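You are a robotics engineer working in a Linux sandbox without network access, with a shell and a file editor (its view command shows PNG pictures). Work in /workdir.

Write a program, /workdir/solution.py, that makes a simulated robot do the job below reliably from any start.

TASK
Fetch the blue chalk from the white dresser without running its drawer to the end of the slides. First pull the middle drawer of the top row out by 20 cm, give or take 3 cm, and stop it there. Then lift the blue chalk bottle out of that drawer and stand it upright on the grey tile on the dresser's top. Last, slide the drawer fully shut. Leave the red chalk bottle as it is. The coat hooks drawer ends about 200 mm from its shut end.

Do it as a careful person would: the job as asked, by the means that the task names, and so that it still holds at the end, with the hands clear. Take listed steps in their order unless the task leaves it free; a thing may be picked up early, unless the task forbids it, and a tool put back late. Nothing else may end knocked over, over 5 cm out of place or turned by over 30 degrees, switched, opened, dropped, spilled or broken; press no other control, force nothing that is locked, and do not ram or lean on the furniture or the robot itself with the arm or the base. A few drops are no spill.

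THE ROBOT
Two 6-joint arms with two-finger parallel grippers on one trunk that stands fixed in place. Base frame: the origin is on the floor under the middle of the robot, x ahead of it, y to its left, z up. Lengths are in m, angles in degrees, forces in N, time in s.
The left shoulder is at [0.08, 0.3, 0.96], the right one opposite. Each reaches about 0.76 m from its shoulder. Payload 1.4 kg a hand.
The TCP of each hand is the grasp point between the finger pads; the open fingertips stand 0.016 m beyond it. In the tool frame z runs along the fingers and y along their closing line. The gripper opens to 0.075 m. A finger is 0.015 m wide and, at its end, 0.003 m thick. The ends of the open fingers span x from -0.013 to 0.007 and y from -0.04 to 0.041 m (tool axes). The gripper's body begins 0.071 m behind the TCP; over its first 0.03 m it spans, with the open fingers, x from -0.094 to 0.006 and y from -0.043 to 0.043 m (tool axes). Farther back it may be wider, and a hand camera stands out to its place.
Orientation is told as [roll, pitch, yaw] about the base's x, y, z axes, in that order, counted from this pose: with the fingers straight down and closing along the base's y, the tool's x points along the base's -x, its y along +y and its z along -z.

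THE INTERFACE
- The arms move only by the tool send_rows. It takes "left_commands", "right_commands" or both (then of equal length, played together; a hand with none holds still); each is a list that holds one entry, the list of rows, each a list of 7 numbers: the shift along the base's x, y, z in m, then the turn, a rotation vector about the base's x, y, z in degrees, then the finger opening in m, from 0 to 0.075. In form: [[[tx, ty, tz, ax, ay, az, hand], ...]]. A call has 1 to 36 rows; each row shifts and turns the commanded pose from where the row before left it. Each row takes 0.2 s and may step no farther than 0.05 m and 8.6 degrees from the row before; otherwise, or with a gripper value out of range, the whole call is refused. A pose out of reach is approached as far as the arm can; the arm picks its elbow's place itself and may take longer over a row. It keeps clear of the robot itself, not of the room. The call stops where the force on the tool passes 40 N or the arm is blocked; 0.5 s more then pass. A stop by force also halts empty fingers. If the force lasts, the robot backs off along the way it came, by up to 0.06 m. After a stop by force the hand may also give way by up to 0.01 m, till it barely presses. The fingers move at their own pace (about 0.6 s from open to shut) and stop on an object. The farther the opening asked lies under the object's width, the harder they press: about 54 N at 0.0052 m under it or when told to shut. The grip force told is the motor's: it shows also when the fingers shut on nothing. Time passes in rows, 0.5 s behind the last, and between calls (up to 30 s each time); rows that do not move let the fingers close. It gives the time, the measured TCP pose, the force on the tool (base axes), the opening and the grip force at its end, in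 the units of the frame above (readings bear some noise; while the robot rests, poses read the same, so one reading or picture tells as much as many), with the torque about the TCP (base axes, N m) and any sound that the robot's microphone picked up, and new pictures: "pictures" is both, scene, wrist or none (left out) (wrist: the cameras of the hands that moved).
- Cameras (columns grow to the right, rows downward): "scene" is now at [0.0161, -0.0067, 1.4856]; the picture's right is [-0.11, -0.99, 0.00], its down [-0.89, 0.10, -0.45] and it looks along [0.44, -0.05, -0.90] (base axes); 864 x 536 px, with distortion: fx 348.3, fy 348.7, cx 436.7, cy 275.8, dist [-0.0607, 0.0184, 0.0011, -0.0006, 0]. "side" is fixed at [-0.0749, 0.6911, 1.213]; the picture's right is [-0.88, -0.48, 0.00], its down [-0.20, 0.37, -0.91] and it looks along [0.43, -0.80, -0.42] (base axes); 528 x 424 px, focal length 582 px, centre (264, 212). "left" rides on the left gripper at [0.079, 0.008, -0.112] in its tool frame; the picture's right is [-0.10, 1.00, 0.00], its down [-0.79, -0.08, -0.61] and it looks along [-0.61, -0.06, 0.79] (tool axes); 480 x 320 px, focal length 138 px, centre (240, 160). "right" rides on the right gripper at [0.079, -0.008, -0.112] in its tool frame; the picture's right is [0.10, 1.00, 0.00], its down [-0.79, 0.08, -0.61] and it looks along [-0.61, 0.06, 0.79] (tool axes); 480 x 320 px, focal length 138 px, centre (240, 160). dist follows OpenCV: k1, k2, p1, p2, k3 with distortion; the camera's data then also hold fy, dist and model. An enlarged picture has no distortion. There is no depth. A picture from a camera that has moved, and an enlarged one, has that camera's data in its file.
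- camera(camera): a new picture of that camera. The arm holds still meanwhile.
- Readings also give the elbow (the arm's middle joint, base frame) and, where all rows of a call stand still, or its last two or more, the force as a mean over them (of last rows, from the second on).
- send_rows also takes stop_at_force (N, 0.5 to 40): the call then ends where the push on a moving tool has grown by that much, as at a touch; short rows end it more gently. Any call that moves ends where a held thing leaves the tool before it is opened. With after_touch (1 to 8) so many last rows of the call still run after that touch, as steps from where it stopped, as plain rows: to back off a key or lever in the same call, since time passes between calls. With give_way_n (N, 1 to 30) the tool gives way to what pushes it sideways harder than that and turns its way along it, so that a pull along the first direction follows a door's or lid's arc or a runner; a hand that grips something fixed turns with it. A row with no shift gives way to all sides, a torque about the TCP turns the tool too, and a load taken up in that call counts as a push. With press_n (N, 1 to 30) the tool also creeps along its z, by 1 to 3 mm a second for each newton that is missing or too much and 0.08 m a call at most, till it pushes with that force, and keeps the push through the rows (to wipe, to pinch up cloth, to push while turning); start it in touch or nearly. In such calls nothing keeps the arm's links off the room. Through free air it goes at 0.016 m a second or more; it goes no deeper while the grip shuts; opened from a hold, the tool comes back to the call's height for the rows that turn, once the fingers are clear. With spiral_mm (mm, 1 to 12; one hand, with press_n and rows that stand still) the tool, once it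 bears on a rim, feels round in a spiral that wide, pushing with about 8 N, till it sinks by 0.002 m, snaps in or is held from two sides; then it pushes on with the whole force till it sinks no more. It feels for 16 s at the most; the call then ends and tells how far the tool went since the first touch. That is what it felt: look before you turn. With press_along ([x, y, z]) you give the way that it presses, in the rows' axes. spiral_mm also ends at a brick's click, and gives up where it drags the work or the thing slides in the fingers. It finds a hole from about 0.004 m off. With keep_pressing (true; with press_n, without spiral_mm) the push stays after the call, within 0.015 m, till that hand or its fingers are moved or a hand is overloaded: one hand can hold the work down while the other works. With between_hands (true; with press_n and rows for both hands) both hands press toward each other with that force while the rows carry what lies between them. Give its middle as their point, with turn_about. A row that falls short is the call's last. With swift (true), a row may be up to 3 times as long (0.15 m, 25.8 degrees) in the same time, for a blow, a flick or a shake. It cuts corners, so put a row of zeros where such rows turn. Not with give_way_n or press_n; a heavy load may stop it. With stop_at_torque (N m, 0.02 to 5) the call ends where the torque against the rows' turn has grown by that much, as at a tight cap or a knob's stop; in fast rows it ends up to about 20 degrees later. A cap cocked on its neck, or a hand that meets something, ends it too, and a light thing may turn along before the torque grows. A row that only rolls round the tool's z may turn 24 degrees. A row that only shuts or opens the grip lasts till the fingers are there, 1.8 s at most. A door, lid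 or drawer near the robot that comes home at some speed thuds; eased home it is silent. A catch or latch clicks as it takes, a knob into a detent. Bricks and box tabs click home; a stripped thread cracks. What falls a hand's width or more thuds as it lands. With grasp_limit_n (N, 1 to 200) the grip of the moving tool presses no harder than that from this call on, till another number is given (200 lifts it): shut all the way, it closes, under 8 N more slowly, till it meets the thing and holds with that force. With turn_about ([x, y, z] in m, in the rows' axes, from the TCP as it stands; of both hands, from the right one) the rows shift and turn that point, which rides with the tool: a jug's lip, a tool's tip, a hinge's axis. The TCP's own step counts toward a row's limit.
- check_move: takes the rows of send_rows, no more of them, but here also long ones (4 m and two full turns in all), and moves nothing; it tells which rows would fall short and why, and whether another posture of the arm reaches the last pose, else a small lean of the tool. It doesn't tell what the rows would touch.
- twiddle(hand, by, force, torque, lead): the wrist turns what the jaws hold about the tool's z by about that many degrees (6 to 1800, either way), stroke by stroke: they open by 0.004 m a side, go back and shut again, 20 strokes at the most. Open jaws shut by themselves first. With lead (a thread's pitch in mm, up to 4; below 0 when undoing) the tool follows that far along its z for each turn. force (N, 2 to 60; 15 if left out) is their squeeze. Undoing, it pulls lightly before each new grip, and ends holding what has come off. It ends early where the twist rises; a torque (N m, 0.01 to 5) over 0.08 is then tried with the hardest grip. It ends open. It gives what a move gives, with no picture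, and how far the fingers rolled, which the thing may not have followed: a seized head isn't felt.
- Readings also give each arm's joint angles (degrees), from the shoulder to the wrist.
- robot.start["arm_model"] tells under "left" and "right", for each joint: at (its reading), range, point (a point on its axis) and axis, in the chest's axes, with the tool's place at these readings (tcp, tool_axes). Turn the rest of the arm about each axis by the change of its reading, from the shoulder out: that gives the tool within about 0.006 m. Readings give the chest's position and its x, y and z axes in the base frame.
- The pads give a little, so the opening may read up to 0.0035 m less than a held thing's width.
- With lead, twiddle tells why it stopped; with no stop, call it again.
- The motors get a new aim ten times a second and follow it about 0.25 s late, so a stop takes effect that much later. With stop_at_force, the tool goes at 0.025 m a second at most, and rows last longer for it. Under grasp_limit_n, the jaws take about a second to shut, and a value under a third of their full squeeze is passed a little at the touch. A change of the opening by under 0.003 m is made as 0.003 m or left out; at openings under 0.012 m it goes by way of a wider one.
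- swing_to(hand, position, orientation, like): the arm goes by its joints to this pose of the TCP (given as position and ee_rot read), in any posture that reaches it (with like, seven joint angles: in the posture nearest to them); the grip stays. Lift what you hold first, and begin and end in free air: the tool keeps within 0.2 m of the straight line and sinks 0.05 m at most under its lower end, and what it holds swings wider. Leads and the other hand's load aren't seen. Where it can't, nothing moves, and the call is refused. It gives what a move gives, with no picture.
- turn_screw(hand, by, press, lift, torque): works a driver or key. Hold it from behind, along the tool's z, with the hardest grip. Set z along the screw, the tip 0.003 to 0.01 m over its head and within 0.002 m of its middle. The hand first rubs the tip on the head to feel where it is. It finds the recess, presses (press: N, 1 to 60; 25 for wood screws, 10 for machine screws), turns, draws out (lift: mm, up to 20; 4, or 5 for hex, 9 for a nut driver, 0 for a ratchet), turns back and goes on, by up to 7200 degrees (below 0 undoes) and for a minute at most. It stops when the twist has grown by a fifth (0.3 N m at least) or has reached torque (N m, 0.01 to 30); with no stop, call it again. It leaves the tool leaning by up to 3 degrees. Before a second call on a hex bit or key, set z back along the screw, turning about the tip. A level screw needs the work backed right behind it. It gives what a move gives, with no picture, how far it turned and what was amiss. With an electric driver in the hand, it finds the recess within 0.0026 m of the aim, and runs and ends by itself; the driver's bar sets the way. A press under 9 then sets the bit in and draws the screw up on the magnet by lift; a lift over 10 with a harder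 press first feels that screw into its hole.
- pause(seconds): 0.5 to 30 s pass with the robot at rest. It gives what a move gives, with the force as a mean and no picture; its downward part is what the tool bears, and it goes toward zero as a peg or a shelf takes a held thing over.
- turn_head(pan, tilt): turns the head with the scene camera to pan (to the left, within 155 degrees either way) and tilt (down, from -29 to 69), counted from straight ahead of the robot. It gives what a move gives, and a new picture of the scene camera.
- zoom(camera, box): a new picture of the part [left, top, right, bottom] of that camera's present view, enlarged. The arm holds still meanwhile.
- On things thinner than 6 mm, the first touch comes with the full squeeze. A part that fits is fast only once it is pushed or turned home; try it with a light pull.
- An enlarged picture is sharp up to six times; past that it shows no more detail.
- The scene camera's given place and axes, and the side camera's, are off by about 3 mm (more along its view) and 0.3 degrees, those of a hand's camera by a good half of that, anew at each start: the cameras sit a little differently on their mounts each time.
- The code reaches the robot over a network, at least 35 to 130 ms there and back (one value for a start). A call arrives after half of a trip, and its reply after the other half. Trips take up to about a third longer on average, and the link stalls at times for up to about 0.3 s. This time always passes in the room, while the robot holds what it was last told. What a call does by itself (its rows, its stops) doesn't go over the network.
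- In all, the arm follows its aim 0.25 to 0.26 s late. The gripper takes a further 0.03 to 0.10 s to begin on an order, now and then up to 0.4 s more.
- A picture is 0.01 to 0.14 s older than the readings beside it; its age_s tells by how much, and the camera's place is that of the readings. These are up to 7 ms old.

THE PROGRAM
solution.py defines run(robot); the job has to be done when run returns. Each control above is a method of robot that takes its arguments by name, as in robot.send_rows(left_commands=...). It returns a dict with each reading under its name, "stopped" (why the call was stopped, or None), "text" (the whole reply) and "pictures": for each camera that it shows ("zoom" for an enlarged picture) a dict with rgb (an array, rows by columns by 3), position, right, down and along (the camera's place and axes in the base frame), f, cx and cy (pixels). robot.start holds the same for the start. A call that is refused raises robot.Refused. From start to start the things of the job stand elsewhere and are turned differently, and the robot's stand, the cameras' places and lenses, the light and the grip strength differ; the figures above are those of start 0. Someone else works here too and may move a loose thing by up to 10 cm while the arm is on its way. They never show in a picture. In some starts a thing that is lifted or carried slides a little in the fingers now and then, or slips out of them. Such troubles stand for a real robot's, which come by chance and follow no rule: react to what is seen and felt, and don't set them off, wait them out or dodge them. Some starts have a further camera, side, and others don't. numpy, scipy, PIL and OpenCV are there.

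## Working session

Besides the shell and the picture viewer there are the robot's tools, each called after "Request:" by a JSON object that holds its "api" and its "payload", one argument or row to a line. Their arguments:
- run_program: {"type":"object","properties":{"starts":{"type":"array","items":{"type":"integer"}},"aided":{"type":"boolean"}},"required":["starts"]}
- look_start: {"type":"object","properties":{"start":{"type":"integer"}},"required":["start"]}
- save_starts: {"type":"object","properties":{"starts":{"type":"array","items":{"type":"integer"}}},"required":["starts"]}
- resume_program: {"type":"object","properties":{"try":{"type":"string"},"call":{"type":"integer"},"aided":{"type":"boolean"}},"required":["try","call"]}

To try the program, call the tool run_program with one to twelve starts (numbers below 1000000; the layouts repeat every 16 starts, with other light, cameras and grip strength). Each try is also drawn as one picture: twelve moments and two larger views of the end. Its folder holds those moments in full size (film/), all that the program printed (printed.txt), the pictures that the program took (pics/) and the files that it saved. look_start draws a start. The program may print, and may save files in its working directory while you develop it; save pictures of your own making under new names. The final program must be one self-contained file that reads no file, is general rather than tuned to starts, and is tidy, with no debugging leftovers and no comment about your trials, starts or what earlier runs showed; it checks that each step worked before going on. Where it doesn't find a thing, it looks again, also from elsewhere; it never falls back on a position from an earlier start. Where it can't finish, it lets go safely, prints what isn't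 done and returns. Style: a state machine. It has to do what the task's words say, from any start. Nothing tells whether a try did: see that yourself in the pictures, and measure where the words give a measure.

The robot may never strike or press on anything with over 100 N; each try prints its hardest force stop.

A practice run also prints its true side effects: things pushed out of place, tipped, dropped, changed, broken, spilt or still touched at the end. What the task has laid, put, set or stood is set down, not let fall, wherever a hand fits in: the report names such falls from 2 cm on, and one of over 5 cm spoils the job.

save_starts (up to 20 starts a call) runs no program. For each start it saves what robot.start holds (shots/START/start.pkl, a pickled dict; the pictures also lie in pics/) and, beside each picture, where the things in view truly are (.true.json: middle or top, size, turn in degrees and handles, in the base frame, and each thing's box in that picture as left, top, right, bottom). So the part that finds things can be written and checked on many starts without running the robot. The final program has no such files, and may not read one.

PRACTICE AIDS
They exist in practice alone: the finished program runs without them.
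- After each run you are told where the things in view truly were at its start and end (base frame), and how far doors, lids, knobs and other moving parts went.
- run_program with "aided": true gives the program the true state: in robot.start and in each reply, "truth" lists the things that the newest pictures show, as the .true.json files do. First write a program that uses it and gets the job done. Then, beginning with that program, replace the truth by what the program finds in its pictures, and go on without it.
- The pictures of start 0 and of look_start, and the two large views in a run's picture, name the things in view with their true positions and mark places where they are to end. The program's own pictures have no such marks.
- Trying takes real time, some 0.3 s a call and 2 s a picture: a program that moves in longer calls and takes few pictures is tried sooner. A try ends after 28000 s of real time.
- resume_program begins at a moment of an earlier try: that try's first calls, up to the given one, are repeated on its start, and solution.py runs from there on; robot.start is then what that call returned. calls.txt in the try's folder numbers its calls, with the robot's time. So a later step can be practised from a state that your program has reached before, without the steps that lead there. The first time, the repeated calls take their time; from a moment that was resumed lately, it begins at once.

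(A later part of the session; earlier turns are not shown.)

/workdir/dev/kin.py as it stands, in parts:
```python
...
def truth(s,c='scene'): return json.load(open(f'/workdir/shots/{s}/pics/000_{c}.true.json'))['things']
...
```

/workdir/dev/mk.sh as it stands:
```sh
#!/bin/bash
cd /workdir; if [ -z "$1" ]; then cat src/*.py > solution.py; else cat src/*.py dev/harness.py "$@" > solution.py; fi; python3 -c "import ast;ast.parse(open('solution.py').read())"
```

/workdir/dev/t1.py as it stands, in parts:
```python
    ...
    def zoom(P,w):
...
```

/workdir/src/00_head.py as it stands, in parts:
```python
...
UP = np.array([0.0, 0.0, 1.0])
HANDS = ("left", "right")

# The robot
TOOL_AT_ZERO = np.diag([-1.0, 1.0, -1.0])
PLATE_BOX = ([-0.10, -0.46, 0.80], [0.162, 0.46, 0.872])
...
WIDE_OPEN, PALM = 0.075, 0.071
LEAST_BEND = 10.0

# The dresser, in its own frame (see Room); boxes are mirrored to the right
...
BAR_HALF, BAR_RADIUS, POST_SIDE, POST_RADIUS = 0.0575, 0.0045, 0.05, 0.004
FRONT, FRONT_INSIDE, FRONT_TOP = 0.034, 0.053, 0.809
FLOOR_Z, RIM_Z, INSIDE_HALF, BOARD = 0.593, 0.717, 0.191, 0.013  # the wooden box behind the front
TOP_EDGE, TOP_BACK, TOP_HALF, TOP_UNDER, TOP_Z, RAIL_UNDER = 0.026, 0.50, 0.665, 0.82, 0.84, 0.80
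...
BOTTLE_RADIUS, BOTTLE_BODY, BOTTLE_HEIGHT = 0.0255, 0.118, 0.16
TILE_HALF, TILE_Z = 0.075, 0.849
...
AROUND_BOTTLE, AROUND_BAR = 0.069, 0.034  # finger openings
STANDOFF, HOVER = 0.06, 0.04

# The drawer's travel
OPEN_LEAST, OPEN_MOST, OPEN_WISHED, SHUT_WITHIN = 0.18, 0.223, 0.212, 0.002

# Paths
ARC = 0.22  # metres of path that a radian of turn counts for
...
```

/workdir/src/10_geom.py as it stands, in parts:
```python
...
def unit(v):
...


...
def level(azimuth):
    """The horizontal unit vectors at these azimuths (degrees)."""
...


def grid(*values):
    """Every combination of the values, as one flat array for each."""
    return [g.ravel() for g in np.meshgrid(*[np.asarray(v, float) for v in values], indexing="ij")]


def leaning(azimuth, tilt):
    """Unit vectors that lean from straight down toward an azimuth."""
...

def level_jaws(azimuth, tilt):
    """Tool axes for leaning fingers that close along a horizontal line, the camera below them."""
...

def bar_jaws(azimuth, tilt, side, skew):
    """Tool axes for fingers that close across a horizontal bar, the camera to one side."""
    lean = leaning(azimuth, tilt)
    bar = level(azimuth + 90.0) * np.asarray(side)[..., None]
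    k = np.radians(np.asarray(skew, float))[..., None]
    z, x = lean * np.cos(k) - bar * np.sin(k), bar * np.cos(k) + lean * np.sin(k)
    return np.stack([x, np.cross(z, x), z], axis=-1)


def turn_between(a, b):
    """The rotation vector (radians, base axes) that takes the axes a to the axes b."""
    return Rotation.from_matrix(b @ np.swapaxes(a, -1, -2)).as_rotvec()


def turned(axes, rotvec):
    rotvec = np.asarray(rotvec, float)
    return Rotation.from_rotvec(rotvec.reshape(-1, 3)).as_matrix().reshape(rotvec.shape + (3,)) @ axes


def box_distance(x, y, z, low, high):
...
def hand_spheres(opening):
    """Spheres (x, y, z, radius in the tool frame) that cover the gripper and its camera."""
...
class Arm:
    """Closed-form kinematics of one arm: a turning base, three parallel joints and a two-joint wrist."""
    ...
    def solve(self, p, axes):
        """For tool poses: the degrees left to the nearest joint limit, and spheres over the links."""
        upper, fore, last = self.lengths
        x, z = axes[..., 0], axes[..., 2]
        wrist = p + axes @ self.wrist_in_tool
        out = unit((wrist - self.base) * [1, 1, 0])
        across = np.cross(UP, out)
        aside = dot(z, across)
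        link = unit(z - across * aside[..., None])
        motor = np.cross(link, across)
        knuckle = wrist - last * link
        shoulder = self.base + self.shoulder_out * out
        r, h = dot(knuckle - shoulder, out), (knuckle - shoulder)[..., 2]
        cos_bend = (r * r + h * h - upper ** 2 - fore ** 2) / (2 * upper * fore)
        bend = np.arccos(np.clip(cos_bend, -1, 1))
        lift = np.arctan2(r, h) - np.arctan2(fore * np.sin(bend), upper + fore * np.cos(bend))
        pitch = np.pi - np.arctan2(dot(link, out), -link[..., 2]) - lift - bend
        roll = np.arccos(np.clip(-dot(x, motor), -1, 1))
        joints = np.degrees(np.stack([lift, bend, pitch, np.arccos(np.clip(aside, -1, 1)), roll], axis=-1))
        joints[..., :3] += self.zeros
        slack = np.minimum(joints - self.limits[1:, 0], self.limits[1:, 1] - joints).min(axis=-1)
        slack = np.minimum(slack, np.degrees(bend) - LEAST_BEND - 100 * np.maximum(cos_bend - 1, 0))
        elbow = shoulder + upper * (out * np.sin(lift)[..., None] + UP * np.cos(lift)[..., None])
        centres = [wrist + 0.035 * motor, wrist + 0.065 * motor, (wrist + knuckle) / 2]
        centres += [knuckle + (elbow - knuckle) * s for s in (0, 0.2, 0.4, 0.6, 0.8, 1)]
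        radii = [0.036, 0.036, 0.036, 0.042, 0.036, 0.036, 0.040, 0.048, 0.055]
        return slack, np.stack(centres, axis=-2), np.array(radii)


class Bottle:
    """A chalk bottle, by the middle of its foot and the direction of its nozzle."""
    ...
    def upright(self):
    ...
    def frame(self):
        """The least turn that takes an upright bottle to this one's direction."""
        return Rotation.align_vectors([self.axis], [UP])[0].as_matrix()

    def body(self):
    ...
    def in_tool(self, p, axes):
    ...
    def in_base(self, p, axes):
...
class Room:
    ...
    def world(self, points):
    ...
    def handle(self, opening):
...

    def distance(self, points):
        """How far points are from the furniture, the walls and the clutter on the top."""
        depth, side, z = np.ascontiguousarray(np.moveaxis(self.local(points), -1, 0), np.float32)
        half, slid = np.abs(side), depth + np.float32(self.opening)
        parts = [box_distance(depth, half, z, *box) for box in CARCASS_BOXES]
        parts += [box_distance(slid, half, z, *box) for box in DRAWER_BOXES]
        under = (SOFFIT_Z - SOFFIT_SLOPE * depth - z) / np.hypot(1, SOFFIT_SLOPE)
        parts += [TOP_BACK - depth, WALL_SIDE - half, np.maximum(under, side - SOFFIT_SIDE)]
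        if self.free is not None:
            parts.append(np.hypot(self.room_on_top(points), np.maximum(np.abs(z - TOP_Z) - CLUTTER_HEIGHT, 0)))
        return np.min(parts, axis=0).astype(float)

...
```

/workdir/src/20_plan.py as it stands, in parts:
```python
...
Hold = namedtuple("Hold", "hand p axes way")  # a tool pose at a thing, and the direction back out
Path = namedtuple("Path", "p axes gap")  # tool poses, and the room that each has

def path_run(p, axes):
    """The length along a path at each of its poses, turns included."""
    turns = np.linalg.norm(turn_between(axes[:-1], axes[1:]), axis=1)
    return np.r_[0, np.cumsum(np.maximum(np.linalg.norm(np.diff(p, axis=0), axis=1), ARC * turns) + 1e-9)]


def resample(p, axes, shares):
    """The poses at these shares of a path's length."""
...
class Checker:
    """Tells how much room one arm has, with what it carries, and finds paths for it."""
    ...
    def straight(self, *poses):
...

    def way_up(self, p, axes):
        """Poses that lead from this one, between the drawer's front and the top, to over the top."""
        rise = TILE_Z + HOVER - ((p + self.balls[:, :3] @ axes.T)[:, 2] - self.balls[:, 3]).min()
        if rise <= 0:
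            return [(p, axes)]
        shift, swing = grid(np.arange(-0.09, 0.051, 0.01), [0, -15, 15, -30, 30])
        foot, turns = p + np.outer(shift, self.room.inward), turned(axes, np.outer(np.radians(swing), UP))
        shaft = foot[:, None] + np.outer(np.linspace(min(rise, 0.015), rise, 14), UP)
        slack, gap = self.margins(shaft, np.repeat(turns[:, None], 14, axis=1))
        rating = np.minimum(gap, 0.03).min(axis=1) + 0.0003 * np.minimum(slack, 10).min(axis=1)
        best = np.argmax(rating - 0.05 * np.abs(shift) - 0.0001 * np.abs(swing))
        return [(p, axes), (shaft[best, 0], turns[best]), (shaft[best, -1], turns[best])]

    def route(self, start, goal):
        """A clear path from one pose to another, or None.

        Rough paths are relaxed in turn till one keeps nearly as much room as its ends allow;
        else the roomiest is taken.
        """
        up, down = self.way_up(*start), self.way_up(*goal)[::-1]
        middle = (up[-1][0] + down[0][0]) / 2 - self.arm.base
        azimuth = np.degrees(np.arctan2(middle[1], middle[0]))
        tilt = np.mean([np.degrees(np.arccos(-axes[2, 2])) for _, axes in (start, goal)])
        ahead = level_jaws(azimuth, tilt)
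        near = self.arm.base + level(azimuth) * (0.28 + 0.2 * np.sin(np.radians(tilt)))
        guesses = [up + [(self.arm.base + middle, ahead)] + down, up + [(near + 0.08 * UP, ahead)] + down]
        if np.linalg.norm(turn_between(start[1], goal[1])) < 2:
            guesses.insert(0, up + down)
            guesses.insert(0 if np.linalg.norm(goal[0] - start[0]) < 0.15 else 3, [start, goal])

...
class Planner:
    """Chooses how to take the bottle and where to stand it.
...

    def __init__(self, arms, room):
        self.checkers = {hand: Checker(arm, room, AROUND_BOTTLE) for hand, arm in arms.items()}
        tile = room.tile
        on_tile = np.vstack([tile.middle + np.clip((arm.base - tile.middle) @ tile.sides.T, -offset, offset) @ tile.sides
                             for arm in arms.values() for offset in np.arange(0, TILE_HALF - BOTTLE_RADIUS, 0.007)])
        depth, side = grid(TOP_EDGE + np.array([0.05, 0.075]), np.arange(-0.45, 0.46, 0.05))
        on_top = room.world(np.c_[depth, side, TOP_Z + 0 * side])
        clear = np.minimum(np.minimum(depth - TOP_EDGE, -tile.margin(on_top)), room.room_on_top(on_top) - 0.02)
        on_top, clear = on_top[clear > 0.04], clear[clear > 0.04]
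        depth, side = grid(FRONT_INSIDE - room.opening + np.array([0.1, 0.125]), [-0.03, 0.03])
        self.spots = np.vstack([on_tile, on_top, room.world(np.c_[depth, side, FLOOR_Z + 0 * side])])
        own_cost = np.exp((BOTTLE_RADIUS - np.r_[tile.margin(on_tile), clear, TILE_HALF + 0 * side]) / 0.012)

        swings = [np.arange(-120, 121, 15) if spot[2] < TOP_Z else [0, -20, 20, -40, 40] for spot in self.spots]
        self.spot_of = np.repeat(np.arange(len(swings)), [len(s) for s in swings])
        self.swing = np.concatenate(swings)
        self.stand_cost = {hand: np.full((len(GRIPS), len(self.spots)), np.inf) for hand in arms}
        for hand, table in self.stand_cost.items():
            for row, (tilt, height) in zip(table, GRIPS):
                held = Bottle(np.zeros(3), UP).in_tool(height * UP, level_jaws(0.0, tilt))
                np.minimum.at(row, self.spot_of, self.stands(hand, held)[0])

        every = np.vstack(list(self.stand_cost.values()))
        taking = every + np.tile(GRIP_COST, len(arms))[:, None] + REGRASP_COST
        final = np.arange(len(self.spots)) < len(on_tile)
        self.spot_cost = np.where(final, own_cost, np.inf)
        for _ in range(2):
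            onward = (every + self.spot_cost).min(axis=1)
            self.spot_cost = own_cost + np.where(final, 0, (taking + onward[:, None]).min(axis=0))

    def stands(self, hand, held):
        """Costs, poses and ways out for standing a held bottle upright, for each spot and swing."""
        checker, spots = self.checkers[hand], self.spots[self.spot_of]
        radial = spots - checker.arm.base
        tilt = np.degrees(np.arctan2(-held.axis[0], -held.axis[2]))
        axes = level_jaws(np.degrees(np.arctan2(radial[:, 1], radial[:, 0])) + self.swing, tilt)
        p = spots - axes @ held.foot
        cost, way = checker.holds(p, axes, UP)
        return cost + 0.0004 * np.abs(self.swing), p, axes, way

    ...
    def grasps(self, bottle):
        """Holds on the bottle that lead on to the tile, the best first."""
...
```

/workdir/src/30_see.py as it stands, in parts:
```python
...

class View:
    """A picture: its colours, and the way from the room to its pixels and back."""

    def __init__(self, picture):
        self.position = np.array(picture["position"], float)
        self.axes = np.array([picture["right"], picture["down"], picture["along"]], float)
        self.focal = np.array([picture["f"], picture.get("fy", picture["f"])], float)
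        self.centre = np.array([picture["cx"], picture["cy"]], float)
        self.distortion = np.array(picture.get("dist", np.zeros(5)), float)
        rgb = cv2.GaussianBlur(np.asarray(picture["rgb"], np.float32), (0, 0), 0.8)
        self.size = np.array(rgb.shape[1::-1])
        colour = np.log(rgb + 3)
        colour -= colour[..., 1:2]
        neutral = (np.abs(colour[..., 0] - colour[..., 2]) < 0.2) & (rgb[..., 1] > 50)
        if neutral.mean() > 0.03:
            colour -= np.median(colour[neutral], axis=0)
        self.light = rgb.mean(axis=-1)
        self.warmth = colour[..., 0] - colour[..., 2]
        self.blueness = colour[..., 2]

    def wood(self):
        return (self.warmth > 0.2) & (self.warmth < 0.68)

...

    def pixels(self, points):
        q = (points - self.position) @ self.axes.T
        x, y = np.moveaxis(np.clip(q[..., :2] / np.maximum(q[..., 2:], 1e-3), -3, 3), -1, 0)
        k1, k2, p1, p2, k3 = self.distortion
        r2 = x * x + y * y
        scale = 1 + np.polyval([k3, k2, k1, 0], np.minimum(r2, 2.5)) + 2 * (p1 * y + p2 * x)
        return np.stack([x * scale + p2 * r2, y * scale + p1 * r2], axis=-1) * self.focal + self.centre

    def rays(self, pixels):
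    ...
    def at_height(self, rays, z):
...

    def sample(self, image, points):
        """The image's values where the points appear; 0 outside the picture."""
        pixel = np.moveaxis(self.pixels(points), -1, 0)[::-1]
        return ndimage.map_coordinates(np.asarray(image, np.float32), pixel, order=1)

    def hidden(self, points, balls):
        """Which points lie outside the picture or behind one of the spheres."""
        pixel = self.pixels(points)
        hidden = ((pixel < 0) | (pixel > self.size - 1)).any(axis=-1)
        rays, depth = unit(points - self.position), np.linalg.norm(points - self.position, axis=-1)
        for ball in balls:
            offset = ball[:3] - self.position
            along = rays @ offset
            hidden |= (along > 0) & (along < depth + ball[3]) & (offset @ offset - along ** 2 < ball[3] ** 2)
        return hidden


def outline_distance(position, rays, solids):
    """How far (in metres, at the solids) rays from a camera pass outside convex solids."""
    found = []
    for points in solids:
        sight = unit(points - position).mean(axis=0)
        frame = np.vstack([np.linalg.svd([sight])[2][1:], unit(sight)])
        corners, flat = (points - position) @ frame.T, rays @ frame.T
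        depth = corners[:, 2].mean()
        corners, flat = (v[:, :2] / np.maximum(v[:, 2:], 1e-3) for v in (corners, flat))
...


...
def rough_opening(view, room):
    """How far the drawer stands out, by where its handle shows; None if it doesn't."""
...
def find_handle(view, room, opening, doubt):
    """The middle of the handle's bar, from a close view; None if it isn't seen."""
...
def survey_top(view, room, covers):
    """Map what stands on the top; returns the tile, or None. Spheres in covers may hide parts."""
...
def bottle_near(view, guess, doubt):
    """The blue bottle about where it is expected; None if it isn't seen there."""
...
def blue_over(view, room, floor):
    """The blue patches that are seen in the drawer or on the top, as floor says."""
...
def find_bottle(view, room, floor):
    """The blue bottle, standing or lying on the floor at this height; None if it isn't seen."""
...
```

```bash
cd /workdir && python3 - <<'EOF'
s=open('/workdir/src/10_geom.py').read()
s=s.replace('''        slack = np.minimum(slack, np.degrees(bend) - LEAST_BEND - 100 * np.maximum(cos_bend - 1, 0))
''','''        slack = np.minimum(slack, (upper + fore - np.hypot(r, h)) / REACH_PER_DEGREE - 2)
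''')
s=s.replace('"""For tool poses: the degrees left to the nearest joint limit, and spheres over the links."""','"""For tool poses: the degrees left to the nearest joint limit or to full stretch, and spheres over the links."""')
s=s.replace('''        """The least turn that takes an upright bottle to this one's direction."""
        return Rotation.align_vectors([self.axis], [UP])[0].as_matrix()''','''        return turned(np.eye(3), least_turn(UP, self.axis))''')
s=s.replace('''def turned(axes, rotvec):''','''def least_turn(a, b):
    """The smallest rotation vector that takes the direction a to the direction b."""
    normal = np.cross(a, b)
    return normal / max(np.linalg.norm(normal), 1e-9) * np.arctan2(np.linalg.norm(normal), a @ b)


def turned(axes, rotvec):''')
s=s.replace('''def grid(*values):''','''def bearing(v):
    return np.degrees(np.arctan2(v[..., 1], v[..., 0]))


def grid(*values):''')
open('/workdir/src/10_geom.py','w').write(s)
s=open('/workdir/src/00_head.py').read()
s=s.replace("LEAST_BEND = 10.0\n","REACH_PER_DEGREE = 0.0012  # spare reach that is worth a degree of spare joint travel\nMOST_LAG = 0.035  # a hand farther than this from its aim is pressing on something\n")
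open('/workdir/src/00_head.py','w').write(s)
s=open('/workdir/src/20_plan.py').read()
s=s.replace("azimuth = np.degrees(np.arctan2(middle[1], middle[0]))","azimuth = bearing(middle)")
s=s.replace('''        radial = spots - checker.arm.base
''','').replace("np.degrees(np.arctan2(radial[:, 1], radial[:, 0])) + self.swing","bearing(spots - checker.arm.base) + self.swing")
open('/workdir/src/20_plan.py','w').write(s)

s=open('/workdir/src/30_see.py').read()
a=s.index('class View:'); b=s.index('def outline_distance')
old=s[a:b]
geo=old[old.index('    def pixels(self'):old.index('    def sample(self')]
hid=old[old.index('    def hidden(self'):]
col=old[old.index('    def wood(self'):old.index('    def pixels(self')]
smp=old[old.index('    def sample(self'):old.index('    def hidden(self')]
new='''class Lens:
    """The way from the room to a picture's pixels and back."""

    def __init__(self, picture):
        self.position = np.array(picture["position"], float)
        self.axes = np.array([picture["right"], picture["down"], picture["along"]], float)
        self.focal = np.array([picture["f"], picture.get("fy", picture["f"])], float)
        self.centre = np.array([picture["cx"], picture["cy"]], float)
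        self.distortion = np.array(picture.get("dist", np.zeros(5)), float)
        self.size = np.array(np.shape(picture["rgb"])[1::-1])

'''+geo+hid+'''class View(Lens):
    """A picture, with its colours freed of the camera's cast."""

    def __init__(self, picture):
        super().__init__(picture)
        rgb = cv2.GaussianBlur(np.asarray(picture["rgb"], np.float32), (0, 0), 0.8)
'''+old[old.index('        colour = np.log'):old.index('    def wood(self')]+col+smp+'\n'
s=s[:a]+new+s[b:]
open('/workdir/src/30_see.py','w').write(s)
EOF
cat > src/40_body.py <<'EOF'


# --------------------------------------------------------------------------- the robot

class Trouble(Exception):
    """A step cannot be carried out as planned."""


class Hand:
    """One arm: what it reads, what it was told to hold, and how far it truly is from its reading."""

    def __init__(self, robot, name):
        self.robot, self.name, self.reading = robot, name, robot.start
        self.side = 1 if name == "left" else -1
        self.arm = Arm(robot.start["arm_model"][name], np.array(robot.start["chest position"], float))
        self.grip, self.aim = WIDE_OPEN, self.read()
        self.shift, self.turn = np.zeros(3), np.zeros(3)

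    def read(self):
        turn = Rotation.from_euler("xyz", self.reading[self.name + "_ee_rot"], degrees=True)
        return np.array(self.reading[self.name + "_position"], float), turn.as_matrix() @ TOOL_AT_ZERO

    def pose(self):
        p, axes = self.read()
        return p + self.shift, turned(axes, self.turn)

    def lag(self):
        return self.aim[0] - self.read()[0]

    def width(self):
        return self.reading[self.name + "_width"]

    def force(self):
        return np.array(self.reading[self.name + "_force"], float)

    def spheres(self):
        """Spheres (x, y, z, radius) over the arm as it stands, from its base to its fingertips."""
        p, axes = self.pose()
        _, centres, radii = self.arm.solve(p, axes)
        balls = hand_spheres(self.width())
        upper_arm = np.c_[np.linspace(centres[-1], self.arm.base, 6), np.full(6, 0.06)]
        return np.vstack([np.c_[centres, radii], upper_arm, np.c_[p + balls[:, :3] @ axes.T, balls[:, 3]]])

    def send(self, rows, **options):
        """Play rows; tells whether they ran to their end."""
        self.reading = self.robot.send_rows(**{self.name + "_commands": [rows]}, **options)
        self.grip = rows[-1][6]
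        return not self.reading["stopped"] and "out of reach" not in self.reading["text"]

    def set_grip(self, opening, **options):
        self.send([[0, 0, 0, 0, 0, 0, opening]], **options)

    def rows(self, p, axes, step):
        """Rows that lead the aim along poses, starting and ending gently."""
        p, axes = np.vstack([self.aim[0], p]), np.concatenate([[self.aim[1]], axes])
        count = int(np.ceil(path_run(p, axes)[-1] / step)) + 2
        pace = np.minimum(np.minimum(np.arange(1, count + 1), np.arange(count, 0, -1)), 3)
        p, axes = resample(p, axes, np.r_[0, np.cumsum(pace)] / pace.sum())
        return np.c_[np.diff(p, axis=0), np.degrees(turn_between(axes[:-1], axes[1:])), np.full(count, self.grip)]

    def can_aim(self, p, axes):
        """Whether the robot itself finds the straight way to this aim within reach."""
        rows = self.rows([p], [axes], 0.03)
        return "fall short" not in self.robot.check_move(**{self.name + "_commands": [rows.tolist()]})["text"]

    def follow(self, p, axes, step):
        """Lead the aim along poses; tells whether it got to the last one."""
        rows = self.rows(p, axes, step)
        for part in np.array_split(rows, int(np.ceil(len(rows) / 36))):
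            if not self.send(part.tolist()):
                self.aim = self.read()
                return False
        self.aim = p[-1], axes[-1]
        return True

    def glide(self, p, axes, step):
        return self.follow([p], [axes], step)

    def nudge(self, shift, step):
        return self.glide(self.aim[0] + shift, self.aim[1], step)

    def steer(self, p, axes, step):
        """Lead the tool along poses, aiming off by as much as it is now off its aim."""
        now_p, now_axes = self.pose()
        self.follow(p + self.aim[0] - now_p, turned(axes, turn_between(now_axes, self.aim[1])), step)
        if self.reading["stopped"]:
            raise Trouble(f"the {self.name} arm was stopped: {self.reading['stopped']}")
        if max(np.linalg.norm(self.lag()), np.linalg.norm(self.pose()[0] - p[-1])) > MOST_LAG:
            self.glide(*self.read(), 0.01)
            raise Trouble(f"the {self.name} hand is held back")

    def track(self, path, start=0, end=None):
        """Follow a path in stretches, the shorter and slower the less room there is."""
        run = path_run(path.p, path.axes)
        end = len(run) - 1 if end is None else end
        while start < end:
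            stretch = np.clip(5 * np.minimum.accumulate(path.gap[start:end + 1]), 0.03, 0.3)
            count = max(1, np.sum(run[start:end + 1] - run[start] <= stretch) - 1)
            part = slice(start + 1, start + count + 1)
            self.steer(path.p[part], path.axes[part], np.clip(stretch[count] / 5, 0.008, 0.03))
            start += count

    def settle(self, p, axes, within=0.002):
        """Bring the tool, in free air, to a pose nearby."""
        for _ in range(4):
            now_p, now_axes = self.pose()
            if np.linalg.norm(p - now_p) < within and np.linalg.norm(turn_between(now_axes, axes)) < np.radians(2):
                break
            self.steer(p[None], axes[None], 0.008)

    def touch_down(self, farthest):
        """Sink till what is held bears on something; tells whether it did."""
        top = self.read()[0][2]
        free_lag, slow = self.lag()[2], 0
        while top - self.read()[0][2] < farthest:
            before = self.read()[0][2]
            if not self.nudge(-0.005 * UP, 0.005):
                return False
            slow = slow + 1 if before - self.read()[0][2] < 0.0025 else 0
            if slow == 0:
                free_lag = self.lag()[2]
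            elif free_lag - self.lag()[2] > 0.008:
                return self.nudge(0.005 * UP, 0.005)
        return False


class Eyes:
    """The head's camera and those of the hands."""

    def __init__(self, robot, hands):
        self.robot, self.scene = robot, View(robot.start["pictures"]["scene"])
        self.mounts = {hand: (Lens(robot.start["pictures"][hand.name]), *hand.read()) for hand in hands}

    def turn(self, pan, tilt=57.0):
        self.scene = View(self.robot.turn_head(pan=float(pan), tilt=tilt)["pictures"]["scene"])
        return self.scene

    def look(self):
        self.scene = View(self.robot.camera(camera="scene")["pictures"]["scene"])
        return self.scene

    def close_up(self, points, margin, hand=None):
        """An enlarged view of points, from the head or from a hand; None if they are out of sight.

        A hand's view is set where the hand truly is, as far as that is known.
        """
        around = (points[:, None] + margin * np.vstack([np.eye(3), -np.eye(3)])).reshape(-1, 3)
        lens = self.scene
        if hand:
            (lens, start_p, start_axes), (p, axes) = self.mounts[hand], hand.pose()
            around = start_p + (around - p) @ axes @ start_axes.T
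        if lens.hidden(around, []).mean() > 0.7:
            return None
        pixels = np.clip(lens.pixels(around), 0, lens.size)
        half = lens.size * np.clip((np.ptp(pixels, axis=0) / lens.size).max(), 1 / 6, 1) / 2
        middle = np.clip((pixels.min(axis=0) + pixels.max(axis=0)) / 2, half, lens.size - half)
        box = [int(round(v)) for v in (*(middle - half), *(middle + half))]
        view = View(self.robot.zoom(camera=hand.name if hand else "scene", box=box)["pictures"]["zoom"])
        if hand:
            view.position = p + turned(np.eye(3), hand.turn) @ (view.position - hand.read()[0])
            view.axes = turned(view.axes.T, hand.turn).T
        return view
EOF
cat > src/50_job.py <<'EOF'


# --------------------------------------------------------------------------- the job

class Job:
    """The state machine. Each state does one step, checks it and returns the next state."""

    def __init__(self, robot):
        self.robot = robot
        self.hands = [Hand(robot, name) for name in ("left", "right")]
        self.eyes = Eyes(robot, self.hands)
        self.room = self.planner = None
        self.bottle = None  # where it was last seen or stood
        self.held = None  # the bottle in the tool's frame, while it is carried
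        self.hold = None  # the grip that a hand is at, or is about to reach
        self.failed_holds = []
        self.opened = self.delivered = self.shut = False
        self.visits = Counter()

    def run(self):
        state = self.find_dresser
        while state:
            self.visits[state] += 1
            if self.visits[state] > MOST_VISITS:
                print(f"Too many attempts at: {state.__name__}.")
                return self.give_up()
            try:
                state = state()
            except (Trouble, self.robot.Refused) as trouble:
                print(f"{state.__name__}: {trouble}")
                state = self.recover

    # ---- states: the dresser and its drawer

    def find_dresser(self):
        """Find the dresser, draw the arms aside and measure where the shut handle is."""
        for hand in self.hands:
            p, axes = hand.read()
            hand.glide(hand.arm.base + 0.25 * unit((p - hand.arm.base) * [1, 1, 0]), axes, 0.03)
        self.room = find_dresser(self.eyes.scene)
        for pan in (0, 35, -35, 70, -70):
            self.room = self.room or find_dresser(self.eyes.turn(pan))
        if not self.room:
            raise Trouble("no dresser in sight")
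        for hand in self.hands:
            self.park(hand)
        self.room = find_dresser(self.eyes.turn(bearing(self.room.origin))) or self.room
        self.room.origin = self.see_handle(0.0) * [1, 1, 0]
        return self.grip_handle

    def grip_handle(self):
        room = self.room
        bar = room.handle(room.opening)
        hand = min(self.hands, key=lambda h: np.linalg.norm(h.arm.base - bar) + 0.01 * h.side)
        tilt = self.handle_tilt(hand, bar, 35)
        axes = bar_jaws(room.yaw, tilt, hand.side)
        hold = Hold(hand, bar + 0.002 * axes[:, 2], axes, -leaning(room.yaw, tilt - 7))

        def locate():
            view = self.eyes.close_up(room.bar(), 0.035, hand)
            seen = view and find_handle(view, room, room.opening, [0.02] * 3 + [0.08] * 3)
            return None if seen is None else (bar - seen, np.zeros(3))

        hand.set_grip(AROUND_BAR)
        self.home_in(hold, self.approach(hold, np.c_[room.bar(), np.full(9, BAR_RADIUS)]), locate, (0.09, STANDOFF, 0.03))
        hand.set_grip(0.0)
        if not BAR_RADIUS < hand.width() < 4 * BAR_RADIUS:
            raise Trouble("the fingers missed the handle")
        return self.push_shut if self.delivered else self.pull_open

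    def pull_open(self):
        """Slide the drawer to its mark; the fingers go steeper as the wrist nears the robot's plate."""
        hand, room = self.hold.hand, self.room
        marks = np.arange(OPEN_WISHED, OPEN_LEAST + 0.012, -0.002)
        mark = next((m for m in marks if self.handle_tilt(hand, room.handle(m), 35) >= 20), marks[-1])
        zero = room.opening + hand.read()[0] @ room.inward
        for _ in range(12):
            room.opening = zero - (hand.read()[0] + ARM_STRETCH * hand.force()) @ room.inward
            if abs(mark - room.opening) < 0.004:
                break
            aim = hand.aim[0] - room.inward * np.clip(mark - room.opening, -0.06, 0.06)
            tilt = self.handle_tilt(hand, aim - 0.02 * room.inward * (mark - room.opening > 0.06), 35)
            for tilt in np.arange(tilt, -5, -2):
                if hand.can_aim(aim, bar_jaws(room.yaw, tilt, hand.side)):
                    break
            else:
                break
            if not hand.glide(aim, bar_jaws(room.yaw, tilt, hand.side), 0.008) or hand.width() < BAR_RADIUS:
                break
        return self.leave_handle

    def push_shut(self):
        """Slide the drawer in, ease it home and press till it gives no further."""
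        hand, room = self.hold.hand, self.room
        zero, stalls = room.opening + hand.read()[0] @ room.inward, 0
        for _ in range(40):
            before = room.opening
            stride = np.clip(room.opening - 0.03, 0.006, 0.05)
            aim = hand.aim[0] + room.inward * stride
            tilt = self.handle_tilt(hand, hand.read()[0], 45)
            if not hand.glide(aim, bar_jaws(room.yaw, tilt, hand.side), 0.008 if stride > 0.01 else 0.004):
                break
            room.opening = zero - hand.read()[0] @ room.inward
            stalls = stalls + 1 if before - room.opening < 0.45 * stride and room.opening < 0.03 else 0
            if stalls > self.visits[self.push_shut] + 1 or -hand.force() @ room.inward > MOST_PUSH:
                break
        room.opening = max(room.opening, 0.0)
        return self.leave_handle

    def leave_handle(self):
        hand, room = self.hold.hand, self.room
        tilt = max(self.handle_tilt(hand, hand.read()[0], 30), 15)
        hand.glide(hand.read()[0], bar_jaws(room.yaw, tilt, hand.side), 0.008)
        hand.set_grip(AROUND_BAR - 0.006)
        hand.nudge(-leaning(room.yaw, tilt - 8) * STANDOFF, 0.008)
        self.hold = None
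        self.park(hand)
        return self.check_drawer

    def check_drawer(self):
        room = self.room
        rough = rough_opening(self.eyes.look(), room)
        room.opening = (room.origin - self.see_handle(room.opening if rough is None else rough)) @ room.inward
        if self.delivered:
            self.shut = room.opening < SHUT_WITHIN
            return self.survey if self.shut else self.grip_handle
        self.opened = OPEN_LEAST <= room.opening <= OPEN_MOST
        return self.survey if self.opened else self.grip_handle

    # ---- states: the bottle

    def survey(self):
        """Look for the bottle, the tile and what stands near; decide what is left to do."""
        room = self.room
        self.eyes.look()
        self.bottle = self.see_bottle()
        room.tile = self.see_tile(self.bottle)
        if room.tile is None:
            raise Trouble("the tile is not in sight")
        if self.bottle is None:
            return self.search_drawer
        wanted = BOTTLE_RADIUS if self.visits[self.set_down] < 3 else BOTTLE_RADIUS / 2
        self.delivered = self.bottle.upright() and self.bottle.foot[2] > TOP_Z and room.tile.margin(self.bottle.foot) > wanted
        if self.delivered:
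            return self.finish if self.shut else self.grip_handle
        return self.grasp

    def search_drawer(self):
        raise Trouble("the blue bottle is not in sight")

    def grasp(self):
        room, bottle = self.room, self.bottle
        self.planner = Planner(self.hands, room)
        holds = [h for h in self.planner.grasps(bottle) if not any(alike(h, failed) for failed in self.failed_holds)]
        for hold in holds[:12]:
            hold.hand.grip = AROUND_BOTTLE
            path = self.approach(hold, bottle.spheres())
            if path:
                break
        else:
            self.failed_holds = []
            raise Trouble("no way to the bottle")
        hand = hold.hand

        def locate():
            view = self.eyes.close_up(bottle.body(), 0.03, hand)
            seen = view and bottle_near(view, bottle, [0.02] * 3 + [0.05] * 3)
            if seen is None:
                return None
            turn = least_turn(seen.axis, bottle.axis)
            p = hand.pose()[0]
            return bottle.at(BOTTLE_BODY) + turned(np.eye(3), turn) @ (p - seen.at(BOTTLE_BODY)) - p, turn

        hand.set_grip(AROUND_BOTTLE)
        self.home_in(hold, path, locate, (0.2, 0.14, 0.09, STANDOFF, 0.03))
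        hand.set_grip(0.0, grasp_limit_n=BOTTLE_SQUEEZE)
        if abs(hand.width() - 2 * BOTTLE_RADIUS) > 0.007:
            raise Trouble("the fingers missed the bottle")
        self.held, self.bottle, self.failed_holds = bottle.in_tool(*hand.pose()), None, []
        self.see_held()
        return self.carry

    def carry(self):
        """Take the bottle to just above the best place for it."""
        hand, held = self.hold.hand, self.held
        checker = self.checker(hand, load=held.spheres())
        p, axes = hand.pose()
        lifted = p + 0.012 * UP, axes
        for hold in self.planner.places(hand, held)[:12]:
            path = checker.route(lifted, checker.over(hold))
            if path:
                break
        else:
            raise Trouble("no way to a place for the bottle")
        hand.steer(lifted[0][None], axes[None], 0.006)
        hand.track(path)
        self.hold = hold
        return self.line_up

    def line_up(self):
        """Before the bottle goes down, see how it sits in the fingers and whether the tile is still there."""
        hand, room, held = self.hold.hand, self.room, self.held
        spot = held.in_base(self.hold.p, self.hold.axes).foot
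        self.see_held()
        if spot[2] > FLOOR_Z + 0.1:
            self.eyes.look()
            tile = self.see_tile(self.held.in_base(*hand.pose()))
            if tile and np.linalg.norm(tile.middle - room.tile.middle) > 0.02:
                room.tile = tile
                self.planner = Planner(self.hands, room)
                return self.carry
            expected = self.held.in_base(*hand.pose())
            seen = bottle_near(self.eyes.close_up(expected.body(), 0.035), expected, [0.012, 0.012, 0.006] + [0.04] * 3)
            if seen:
                hand.shift += seen.at(BOTTLE_BODY) - expected.at(BOTTLE_BODY)
                hand.turn += least_turn(expected.axis, seen.axis)
        axes = turned(self.hold.axes, least_turn(self.hold.axes @ self.held.axis, UP))
        self.hold = self.hold._replace(p=spot - axes @ self.held.foot, axes=axes)
        return self.set_down

    def set_down(self):
        hand, p, axes, way = self.hold
        hand.settle(*self.checker(hand).over(self.hold), 0.004)
        hand.steer(p[None] + 0.018 * UP, axes[None], 0.006)
        hand.steer(p[None] + 0.012 * UP, axes[None], 0.006)
        if not hand.touch_down(0.05):
            raise Trouble("the bottle found no footing")
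        foot = self.held.in_base(*hand.pose()).foot
        hand.shift[2] += (p + axes @ self.held.foot - foot)[2]
        self.bottle = Bottle(self.held.in_base(*hand.pose()).foot, UP)
        self.held = None
        self.back_out()
        return self.survey

    # ---- states: the end

    def recover(self):
        """After trouble: go on carrying a bottle that is still held; else clear the way and look again."""
        if self.room is None or self.visits[self.grip_handle] == 0:
            return self.find_dresser
        if self.held and self.hold.hand.width() > BOTTLE_RADIUS:
            return self.carry
        self.held = None
        if self.hold:
            self.failed_holds.append(self.hold)
            self.back_out()
        for hand in self.hands:
            self.park(hand)
        return self.check_drawer

    def finish(self):
        print("Done: the blue chalk stands on the tile and the drawer is shut.")

    def give_up(self):
        print("Not done.")

    # ---- looking

    def see_handle(self, opening):
        view = self.eyes.close_up(self.room.bar(opening), 0.06)
        seen = view and find_handle(view, self.room, opening, [0.03, 0.03] + [1e-4] * 4)
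        if seen is None:
            raise Trouble("the handle is not in sight")
        return seen

    def see_tile(self, bottle):
        covers = [hand.spheres() for hand in self.hands] + ([bottle.spheres()] if bottle else [])
        return survey_top(self.eyes.scene, self.room, np.vstack(covers) + [0, 0, 0, 0.02])

    def see_bottle(self):
        """The bottle, from close views of the places where it may be; None if the head doesn't see it."""
        room, scene = self.room, self.eyes.scene
        depth, side = grid([FRONT - room.opening, TOP_EDGE], [-INSIDE_HALF, INSIDE_HALF])
        places = [(FLOOR_Z, room.world(np.c_[depth, side, FRONT_TOP + 0 * side]), 0.01)] * (not self.shut)
        places += [(TOP_Z, scene.at_height(scene.rays([patch.mean(axis=0)]), TOP_Z + 0.06), 0.13)
                   for patch in blue_over(scene, room, TOP_Z)[:4]]
        if self.bottle and self.bottle.foot[2] > FLOOR_Z + 0.1:
            places.insert(0, (TOP_Z, self.bottle.body(), 0.08))
        for floor, points, margin in places:
            view = self.eyes.close_up(points, margin)
            bottle = view and find_bottle(view, room, floor)
            if bottle and floor == TOP_Z and room.tile and room.tile.margin(bottle.foot) > 0:
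                return find_bottle(view, room, TILE_Z) or bottle
            if bottle:
                return bottle
        return None

    def see_held(self):
        """Measure how the bottle sits between the pads."""
        hand = self.hold.hand
        expected = self.held.in_base(*hand.pose())
        view = self.eyes.close_up(expected.body(), 0.02, hand)
        seen = view and bottle_near(view, expected, [0.01] * 3 + [0.08] * 3)
        if seen:
            seen = seen.in_tool(*hand.pose())
            self.held = Bottle(seen.foot * [1, 0, 1], unit(seen.axis * [1, 0, 1]))

    # ---- moving

    def checker(self, hand, things=None, load=None):
        others = [other.spheres() for other in self.hands if other is not hand] + ([] if things is None else [things])
        return Checker(hand.arm, self.room, hand.grip if load is None else hand.width(), np.vstack(others), load)

    def handle_tilt(self, hand, p, most):
        """The largest tilt of the fingers on the handle that keeps the wrist off the robot's plate."""
        tilts = np.arange(most, -5, -1.0)
        _, centres, radii = hand.arm.solve(p, bar_jaws(self.room.yaw, tilts, hand.side))
        clear = (box_distance(*np.moveaxis(centres, -1, 0), *PLATE_BOX) - radii).min(axis=1) > 0
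        return tilts[np.argmax(clear)] if clear.any() else tilts[-1]

    def approach(self, hold, thing):
        """A path to a hold on a thing, which is given as spheres; None if there is none."""
        before = hold.p + STANDOFF * hold.way, hold.axes
        route = self.checker(hold.hand, thing).route(hold.hand.pose(), before)
        if route is None:
            return None
        last = self.checker(hold.hand).straight(before, (hold.p, hold.axes))
        return Path(*(np.concatenate(parts) for parts in zip(route, last)))

    def home_in(self, hold, path, locate, distances):
        """Follow a path to a hold. At these distances from it, locate tells how far off the hand is."""
        if path is None:
            raise Trouble("no clear way")
        hand, run, at = hold.hand, path_run(path.p, path.axes), 0
        for distance in distances:
            stop = np.searchsorted(run, run[-1] - distance - 1e-4)
            self.hold = hold if distance < STANDOFF else None
            hand.track(path, at, stop)
            at, off = stop, locate()
            if off is None and distance == STANDOFF:
                raise Trouble("the thing is not where it was")
            if off is not None:
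                hand.shift, hand.turn = hand.shift + off[0], hand.turn + off[1]
                if np.linalg.norm(hand.shift) > MOST_OFF:
                    hand.shift, hand.turn = np.zeros(3), np.zeros(3)
                    raise Trouble("the thing has been moved")
            hand.settle(path.p[at], path.axes[at], 0.002 + 0.02 * distance)
        hand.track(path, at)
        hand.settle(hold.p, hold.axes, 0.003)

    def back_out(self):
        """Open the fingers, leave the hold the way that it was reached, and park."""
        hand, way = self.hold.hand, self.hold.way
        hand.set_grip(AROUND_BAR if hand.width() < AROUND_BAR + 0.005 else AROUND_BOTTLE, grasp_limit_n=200)
        p, axes = hand.pose()
        self.hold = None
        hand.track(self.checker(hand).straight((p, axes), (p + STANDOFF * way, axes))._replace(gap=np.zeros(1000)))
        self.park(hand)

    def park(self, hand):
        """Put the hand beside the robot, where it hides nothing."""
        azimuth = hand.side * np.clip(hand.side * self.room.yaw + 40, 25, 100)
        goal = hand.arm.base + 0.24 * level(azimuth), level_jaws(azimuth, 10.0)
        if np.linalg.norm(hand.pose()[0] - goal[0]) > 0.04:
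            things = [np.c_[self.room.bar(), np.full(9, BAR_RADIUS)]] + ([self.bottle.spheres()] if self.bottle else [])
            path = self.checker(hand, np.vstack(things)).route(hand.pose(), goal)
            if path is None:
                raise Trouble("no clear way back")
            hand.track(path)
        hand.shift, hand.turn = np.zeros(3), np.zeros(3)


def run(robot):
    Job(robot).run()
EOF
python3 - <<'EOF'
s=open('/workdir/src/20_plan.py').read()
s=s.replace('''    def __init__(self, arms, room):
        self.checkers = {hand: Checker(arm, room, AROUND_BOTTLE) for hand, arm in arms.items()}''','''    def __init__(self, hands, room):
        self.checkers = {hand: Checker(hand.arm, room, AROUND_BOTTLE) for hand in hands}''')
s=s.replace("np.clip((arm.base - tile.middle)","np.clip((hand.arm.base - tile.middle)").replace("for arm in arms.values() for offset","for hand in hands for offset").replace("for hand in arms}","for hand in hands}").replace("len(arms)","len(hands)")
s=s.replace('''    def way_up(self''','''    def over(self, hold):
        """The pose just above a hold; drawn back as far as the arm's reach asks for."""
        back = np.outer(np.arange(0, 0.061, 0.005), unit((self.arm.base - hold.p) * [1, 1, 0]))
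        above = hold.p + HOVER * UP + back
        slack = self.arm.solve(above, np.repeat([hold.axes], len(back), axis=0))[0]
        return above[np.argmax(np.minimum(slack, 8))], hold.axes

    def way_up(self''')
s=s.replace('''def path_run(p, axes):''','''def alike(a, b):
    return a.hand is b.hand and np.linalg.norm(a.p - b.p) < 0.03 and np.linalg.norm(turn_between(a.axes, b.axes)) < 0.3


def path_run(p, axes):''')
open('/workdir/src/20_plan.py','w').write(s)
s=open('/workdir/src/10_geom.py').read()
a=s.index('def bar_jaws'); b=s.index('def turn_between')
s=s[:a]+'''def bar_jaws(azimuth, tilt, side):
    """Tool axes for leaning fingers that close across a horizontal bar, the camera to one side."""
    z = leaning(azimuth, tilt)
    x = np.broadcast_to(side * level(azimuth + 90.0), z.shape)
    return np.stack([x, np.cross(z, x), z], axis=-1)


'''+s[b:]
s=s.replace('''    def distance(self, points):''','''    def bar(self, opening=None):
        """Points along the middle handle's bar."""
        middle = self.handle(self.opening if opening is None else opening)
        return middle + np.outer(np.linspace(-BAR_HALF, BAR_HALF, 9), self.left)

    def distance(self, points):''')
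open('/workdir/src/10_geom.py','w').write(s)
s=open('/workdir/src/00_head.py').read()
s=s.replace('HANDS = ("left", "right")\n','')
s=s.replace("MOST_LAG =","ARM_STRETCH = 0.0004  # metres that the tool yields to a newton, unseen by the readings\nMOST_OFF = 0.035  # a thing seen farther than this from its place has been moved\nMOST_LAG =")
s=s.replace("STANDOFF, HOVER =","BOTTLE_SQUEEZE = 40\nSTANDOFF, HOVER =")
s=s.replace("# Paths","MOST_PUSH = 38.0\nMOST_VISITS = 12\n\n# Paths").replace("0.212, 0.002\n\n","0.212, 0.002\n")
open('/workdir/src/00_head.py','w').write(s)
EOF
cat > dev/harness.py <<'EOF'


# ---- dev harness
import pickle, time, functools
np.set_printoptions(precision=4, suppress=True, linewidth=220)
class Logged:
    def __init__(s, robot):
        s._r = robot; s.start = robot.start; s.Refused = robot.Refused; s.log = [('start', {}, robot.start)]; s.f = open('log.txt', 'w'); s.job=None; s.truth={}
    def note(s, *a):
        print(*a, file=s.f, flush=True)
    def __getattr__(s, name):
        fn = getattr(s._r, name)
        def call(**k):
            r = fn(**k); s.log.append((name, k, r))
            for t in r.get('truth') or []:
                s.truth[t['name']+str(t.get('colour',''))]=t
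            if name == 'send_rows':
                for h in ('left', 'right'):
                    if h + '_commands' in k:
                        rows = np.array(k[h + '_commands'][0]); lag=''
                        if s.job:
                            H=[x for x in s.job.hands if x.name==h][0]; lag=((H.aim[0]+rows[:,:3].sum(0)-r[h+'_position'])*1000).round(0)
                        extra = [l for l in r['text'].split('\n') if not l.startswith(('t:', 'left_', 'right_', 'chest', 'head', 'left joints', 'right joints'))]
                        s.note(f"  [{len(s.log)-1}] t{r['t']} {h[0]} n{len(rows)} d{(rows[:,:3].sum(0)*1000).round(0)} a{rows[:,3:6].sum(0).round(0)} g{rows[-1,6]:.3f} ->", r[h + '_position'], r[h + '_ee_rot'], 'lag',lag, 'F', r[h + '_force'], 'w', r[h + '_width'], r[h + '_grip_force'], r['stopped'] or '', extra or '')
            elif name!='check_move' or 'short' in r['text']: s.note(f"  [{len(s.log)-1}] {name}", k if name != 'check_move' else r['text'])
            return r
        return call
    def save(s):
        pickle.dump(s.log, open('log.pkl', 'wb'))
def fmt(o,room=None):
    if isinstance(o,Bottle): return f"B{o.foot.round(4)}{o.axis.round(3)}"
    if isinstance(o,Tile): return f"T{o.middle.round(4)}"
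    if isinstance(o,Hold):
        z=o.axes[:,2]; y=o.axes[:,1]
        return f"H {o.hand.name} {o.p.round(3)} az{(np.degrees(np.arctan2(y[1],y[0]))+90)%360-180:.0f} t{np.degrees(np.arctan2(-o.axes[2,0],-z[2])):.0f} way{np.degrees(np.arccos(o.way[2])):.0f}"
    if isinstance(o,tuple): return '('+', '.join(fmt(x) for x in o)+')'
    if isinstance(o,(Path,View)): return ''
    return str(o)
def run(robot):
    robot=Logged(robot); job=Job(robot); robot.job=job; G=globals(); fits=[]
    def wrap(owner,name,state=False):
        fn=getattr(owner,name) if owner is not None else G[name]
        @functools.wraps(fn)
        def w(*a,**k):
            if state: robot.note('STATE',name,f'cpu{time.process_time():.0f}')
            try: r=fn(*a,**k)
            except Trouble as e:
                robot.note('TROUBLE',name,e); raise
            if state: robot.note('  END',name,'opening',job.room and round(job.room.opening,4),'bottle',fmt(job.bottle),'held',fmt(job.held),'hold',fmt(job.hold),fmt(job.room and job.room.tile),'err',[(h.shift.round(4),np.degrees(h.turn).round(1)) for h in job.hands if h.shift.any()])
            else:
                robot.note('  SEE',name,fmt(r),'| guess',fmt(a[1]) if name=='bottle_near' else '')
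                fits.append((len(robot.log)-1,name,a[0].position if name!='see_tile' else None,a[0].axes if name!='see_tile' else None,[(x.foot,x.axis) if isinstance(x,Bottle) else None for x in (a[1],r[0] if isinstance(r,tuple) else r)]))
            return r
        if owner is None: G[name]=w
        else: setattr(owner,name,w)
    for n in 'find_dresser grip_handle pull_open push_shut leave_handle check_drawer survey search_drawer grasp carry line_up set_down recover finish give_up'.split():
        if hasattr(Job,n): wrap(Job,n,True)
    for n in 'find_handle bottle_near find_bottle survey_top'.split(): wrap(None,n)
    try: (G['go'](robot,job) if 'go' in G else job.run())
    finally: robot.save(); pickle.dump(fits,open('fits.pkl','wb'))
EOF
echo > dev/none.py; dev/mk.sh dev/none.py; python3 -m pyflakes solution.py 2>/dev/null | head; python3 -c "import solution"
```

```text
(no output)
```

Request:
{"api": "run_program", "payload": {
  "starts": [0],
  "aided": true
}}

```text
start 0: the program ran to its end; ended at 437 s after 323 calls; force stops 0; side effects: none; picture: runs/013_start0/film.png
truly, at the start (base frame, m): coat hooks drawer middle [0.647, 0.05, 0.645], slid to 0.0 (shut 0.0, open 0.32); floor tile middle [0.595, -0.063, 0.844], turned -4.0 degrees; wall tile middle [0.596, -0.43, 0.864], turned -91.0 degrees; wall tile middle [0.596, -0.428, 0.85], turned -89.0 degrees; wall tile middle [0.596, -0.431, 0.857], turned -91.0 degrees; wall tile middle [0.596, -0.429, 0.843], turned -90.0 degrees; chalk bottle middle [0.67, -0.303, 0.92], turned -90.0 degrees; paint tin middle [0.611, 0.471, 0.901], turned -92.0 degrees; wall tile middle [0.685, -0.431, 0.864], turned -89.0 degrees; wall tile middle [0.686, -0.429, 0.857],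 turned -94.0 degrees; wall tile middle [0.686, -0.428, 0.85], turned -87.0 degrees; wall tile middle [0.686, -0.432, 0.843], turned -94.0 degrees; bulbs drawer middle [0.647, -0.386, 0.645], slid to 0.0 (shut 0.0, open 0.32); wood filler tub middle [0.61, 0.612, 0.882], turned -88.0 degrees; paint tin middle [0.734, 0.47, 0.901], turned -86.0 degrees; rosettes drawer middle [0.647, 0.486, 0.645], slid to 0.0 (shut 0.0, open 0.32)
truly, at the end (base frame, m): coat hooks drawer middle [0.435, 0.05, 0.645], slid to 0.2121 (shut 0.0, open 0.32); chalk bottle middle [0.592, -0.063, 0.929], turned 26.0 degrees; floor tile middle [0.595, -0.063, 0.844], turned -4.0 degrees; coat hook middle [0.394, -0.083, 0.613], turned -91.0 degrees; coat hook middle [0.587, 0.1, 0.613], turned -180.0 degrees; coat hook middle [0.587, 0.0, 0.613], turned -180.0 degrees; wall tile middle [0.596, -0.43, 0.864], turned -91.0 degrees; wall tile middle [0.596, -0.431, 0.857], turned -91.0 degrees; wall tile middle [0.596, -0.428, 0.85], turned -89.0 degrees; wall tile middle [0.596, -0.429, 0.843], turned -90.0 degrees; coat hook middle [0.647, 0.1, 0.613], turned -180.0 degrees; coat hook middle [0.647, 0.0, 0.613], turned -180.0 degrees
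truly, parts that move: coat hooks drawer slides from 0 (shut) to 320 (open) mm: 0 at the start, 0 to 212.1 on the way, 212.1 at the end; bulbs drawer slides from 0 (shut) to 320 (open) mm: 0 at the start, 0 to 0 on the way, 0 at the end; rosettes drawer slides from 0 (shut) to 320 (open) mm: 0 at the start, 0 to 0 on the way, 0 at the end; spare drawer slides from 0 (shut) to 320 (open) mm: 0 at the start, 0 to 0 on the way, 0 at the end
grip_handle: the left arm was stopped: stopped in row 2 (left hand): the arm was blocked (hand on the robot's body); the commanded pose is now the measured one
grip_handle: the left hand is held back
recover: the left hand is held back
grip_handle: the left arm was stopped: stopped in row 2 (left hand): the arm was blocked (hand on the robot's body); the commanded pose is now the measured one
recover: the left hand is held back
grip_handle: the left hand is held back
recover: the left hand is held back
grip_handle: the left arm was stopped: stopped in row 4 (left hand): the arm was blocked (hand on the robot's body); the commanded pose is now the measured one
recover: the left hand is held back
grip_handle: the left arm was stopped: stopped in row 3 (left hand): the arm was blocked (hand on the robot's body); the commanded pose is now the measured one
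recover: the left hand is held back
grip_handle: the left arm was stopped: stopped in row 6 (left hand): the arm was blocked (hand on the robot's body); the commanded pose is now the measured one
grip_handle: the left hand is held back
Too many attempts at: recover.
Not done.
```

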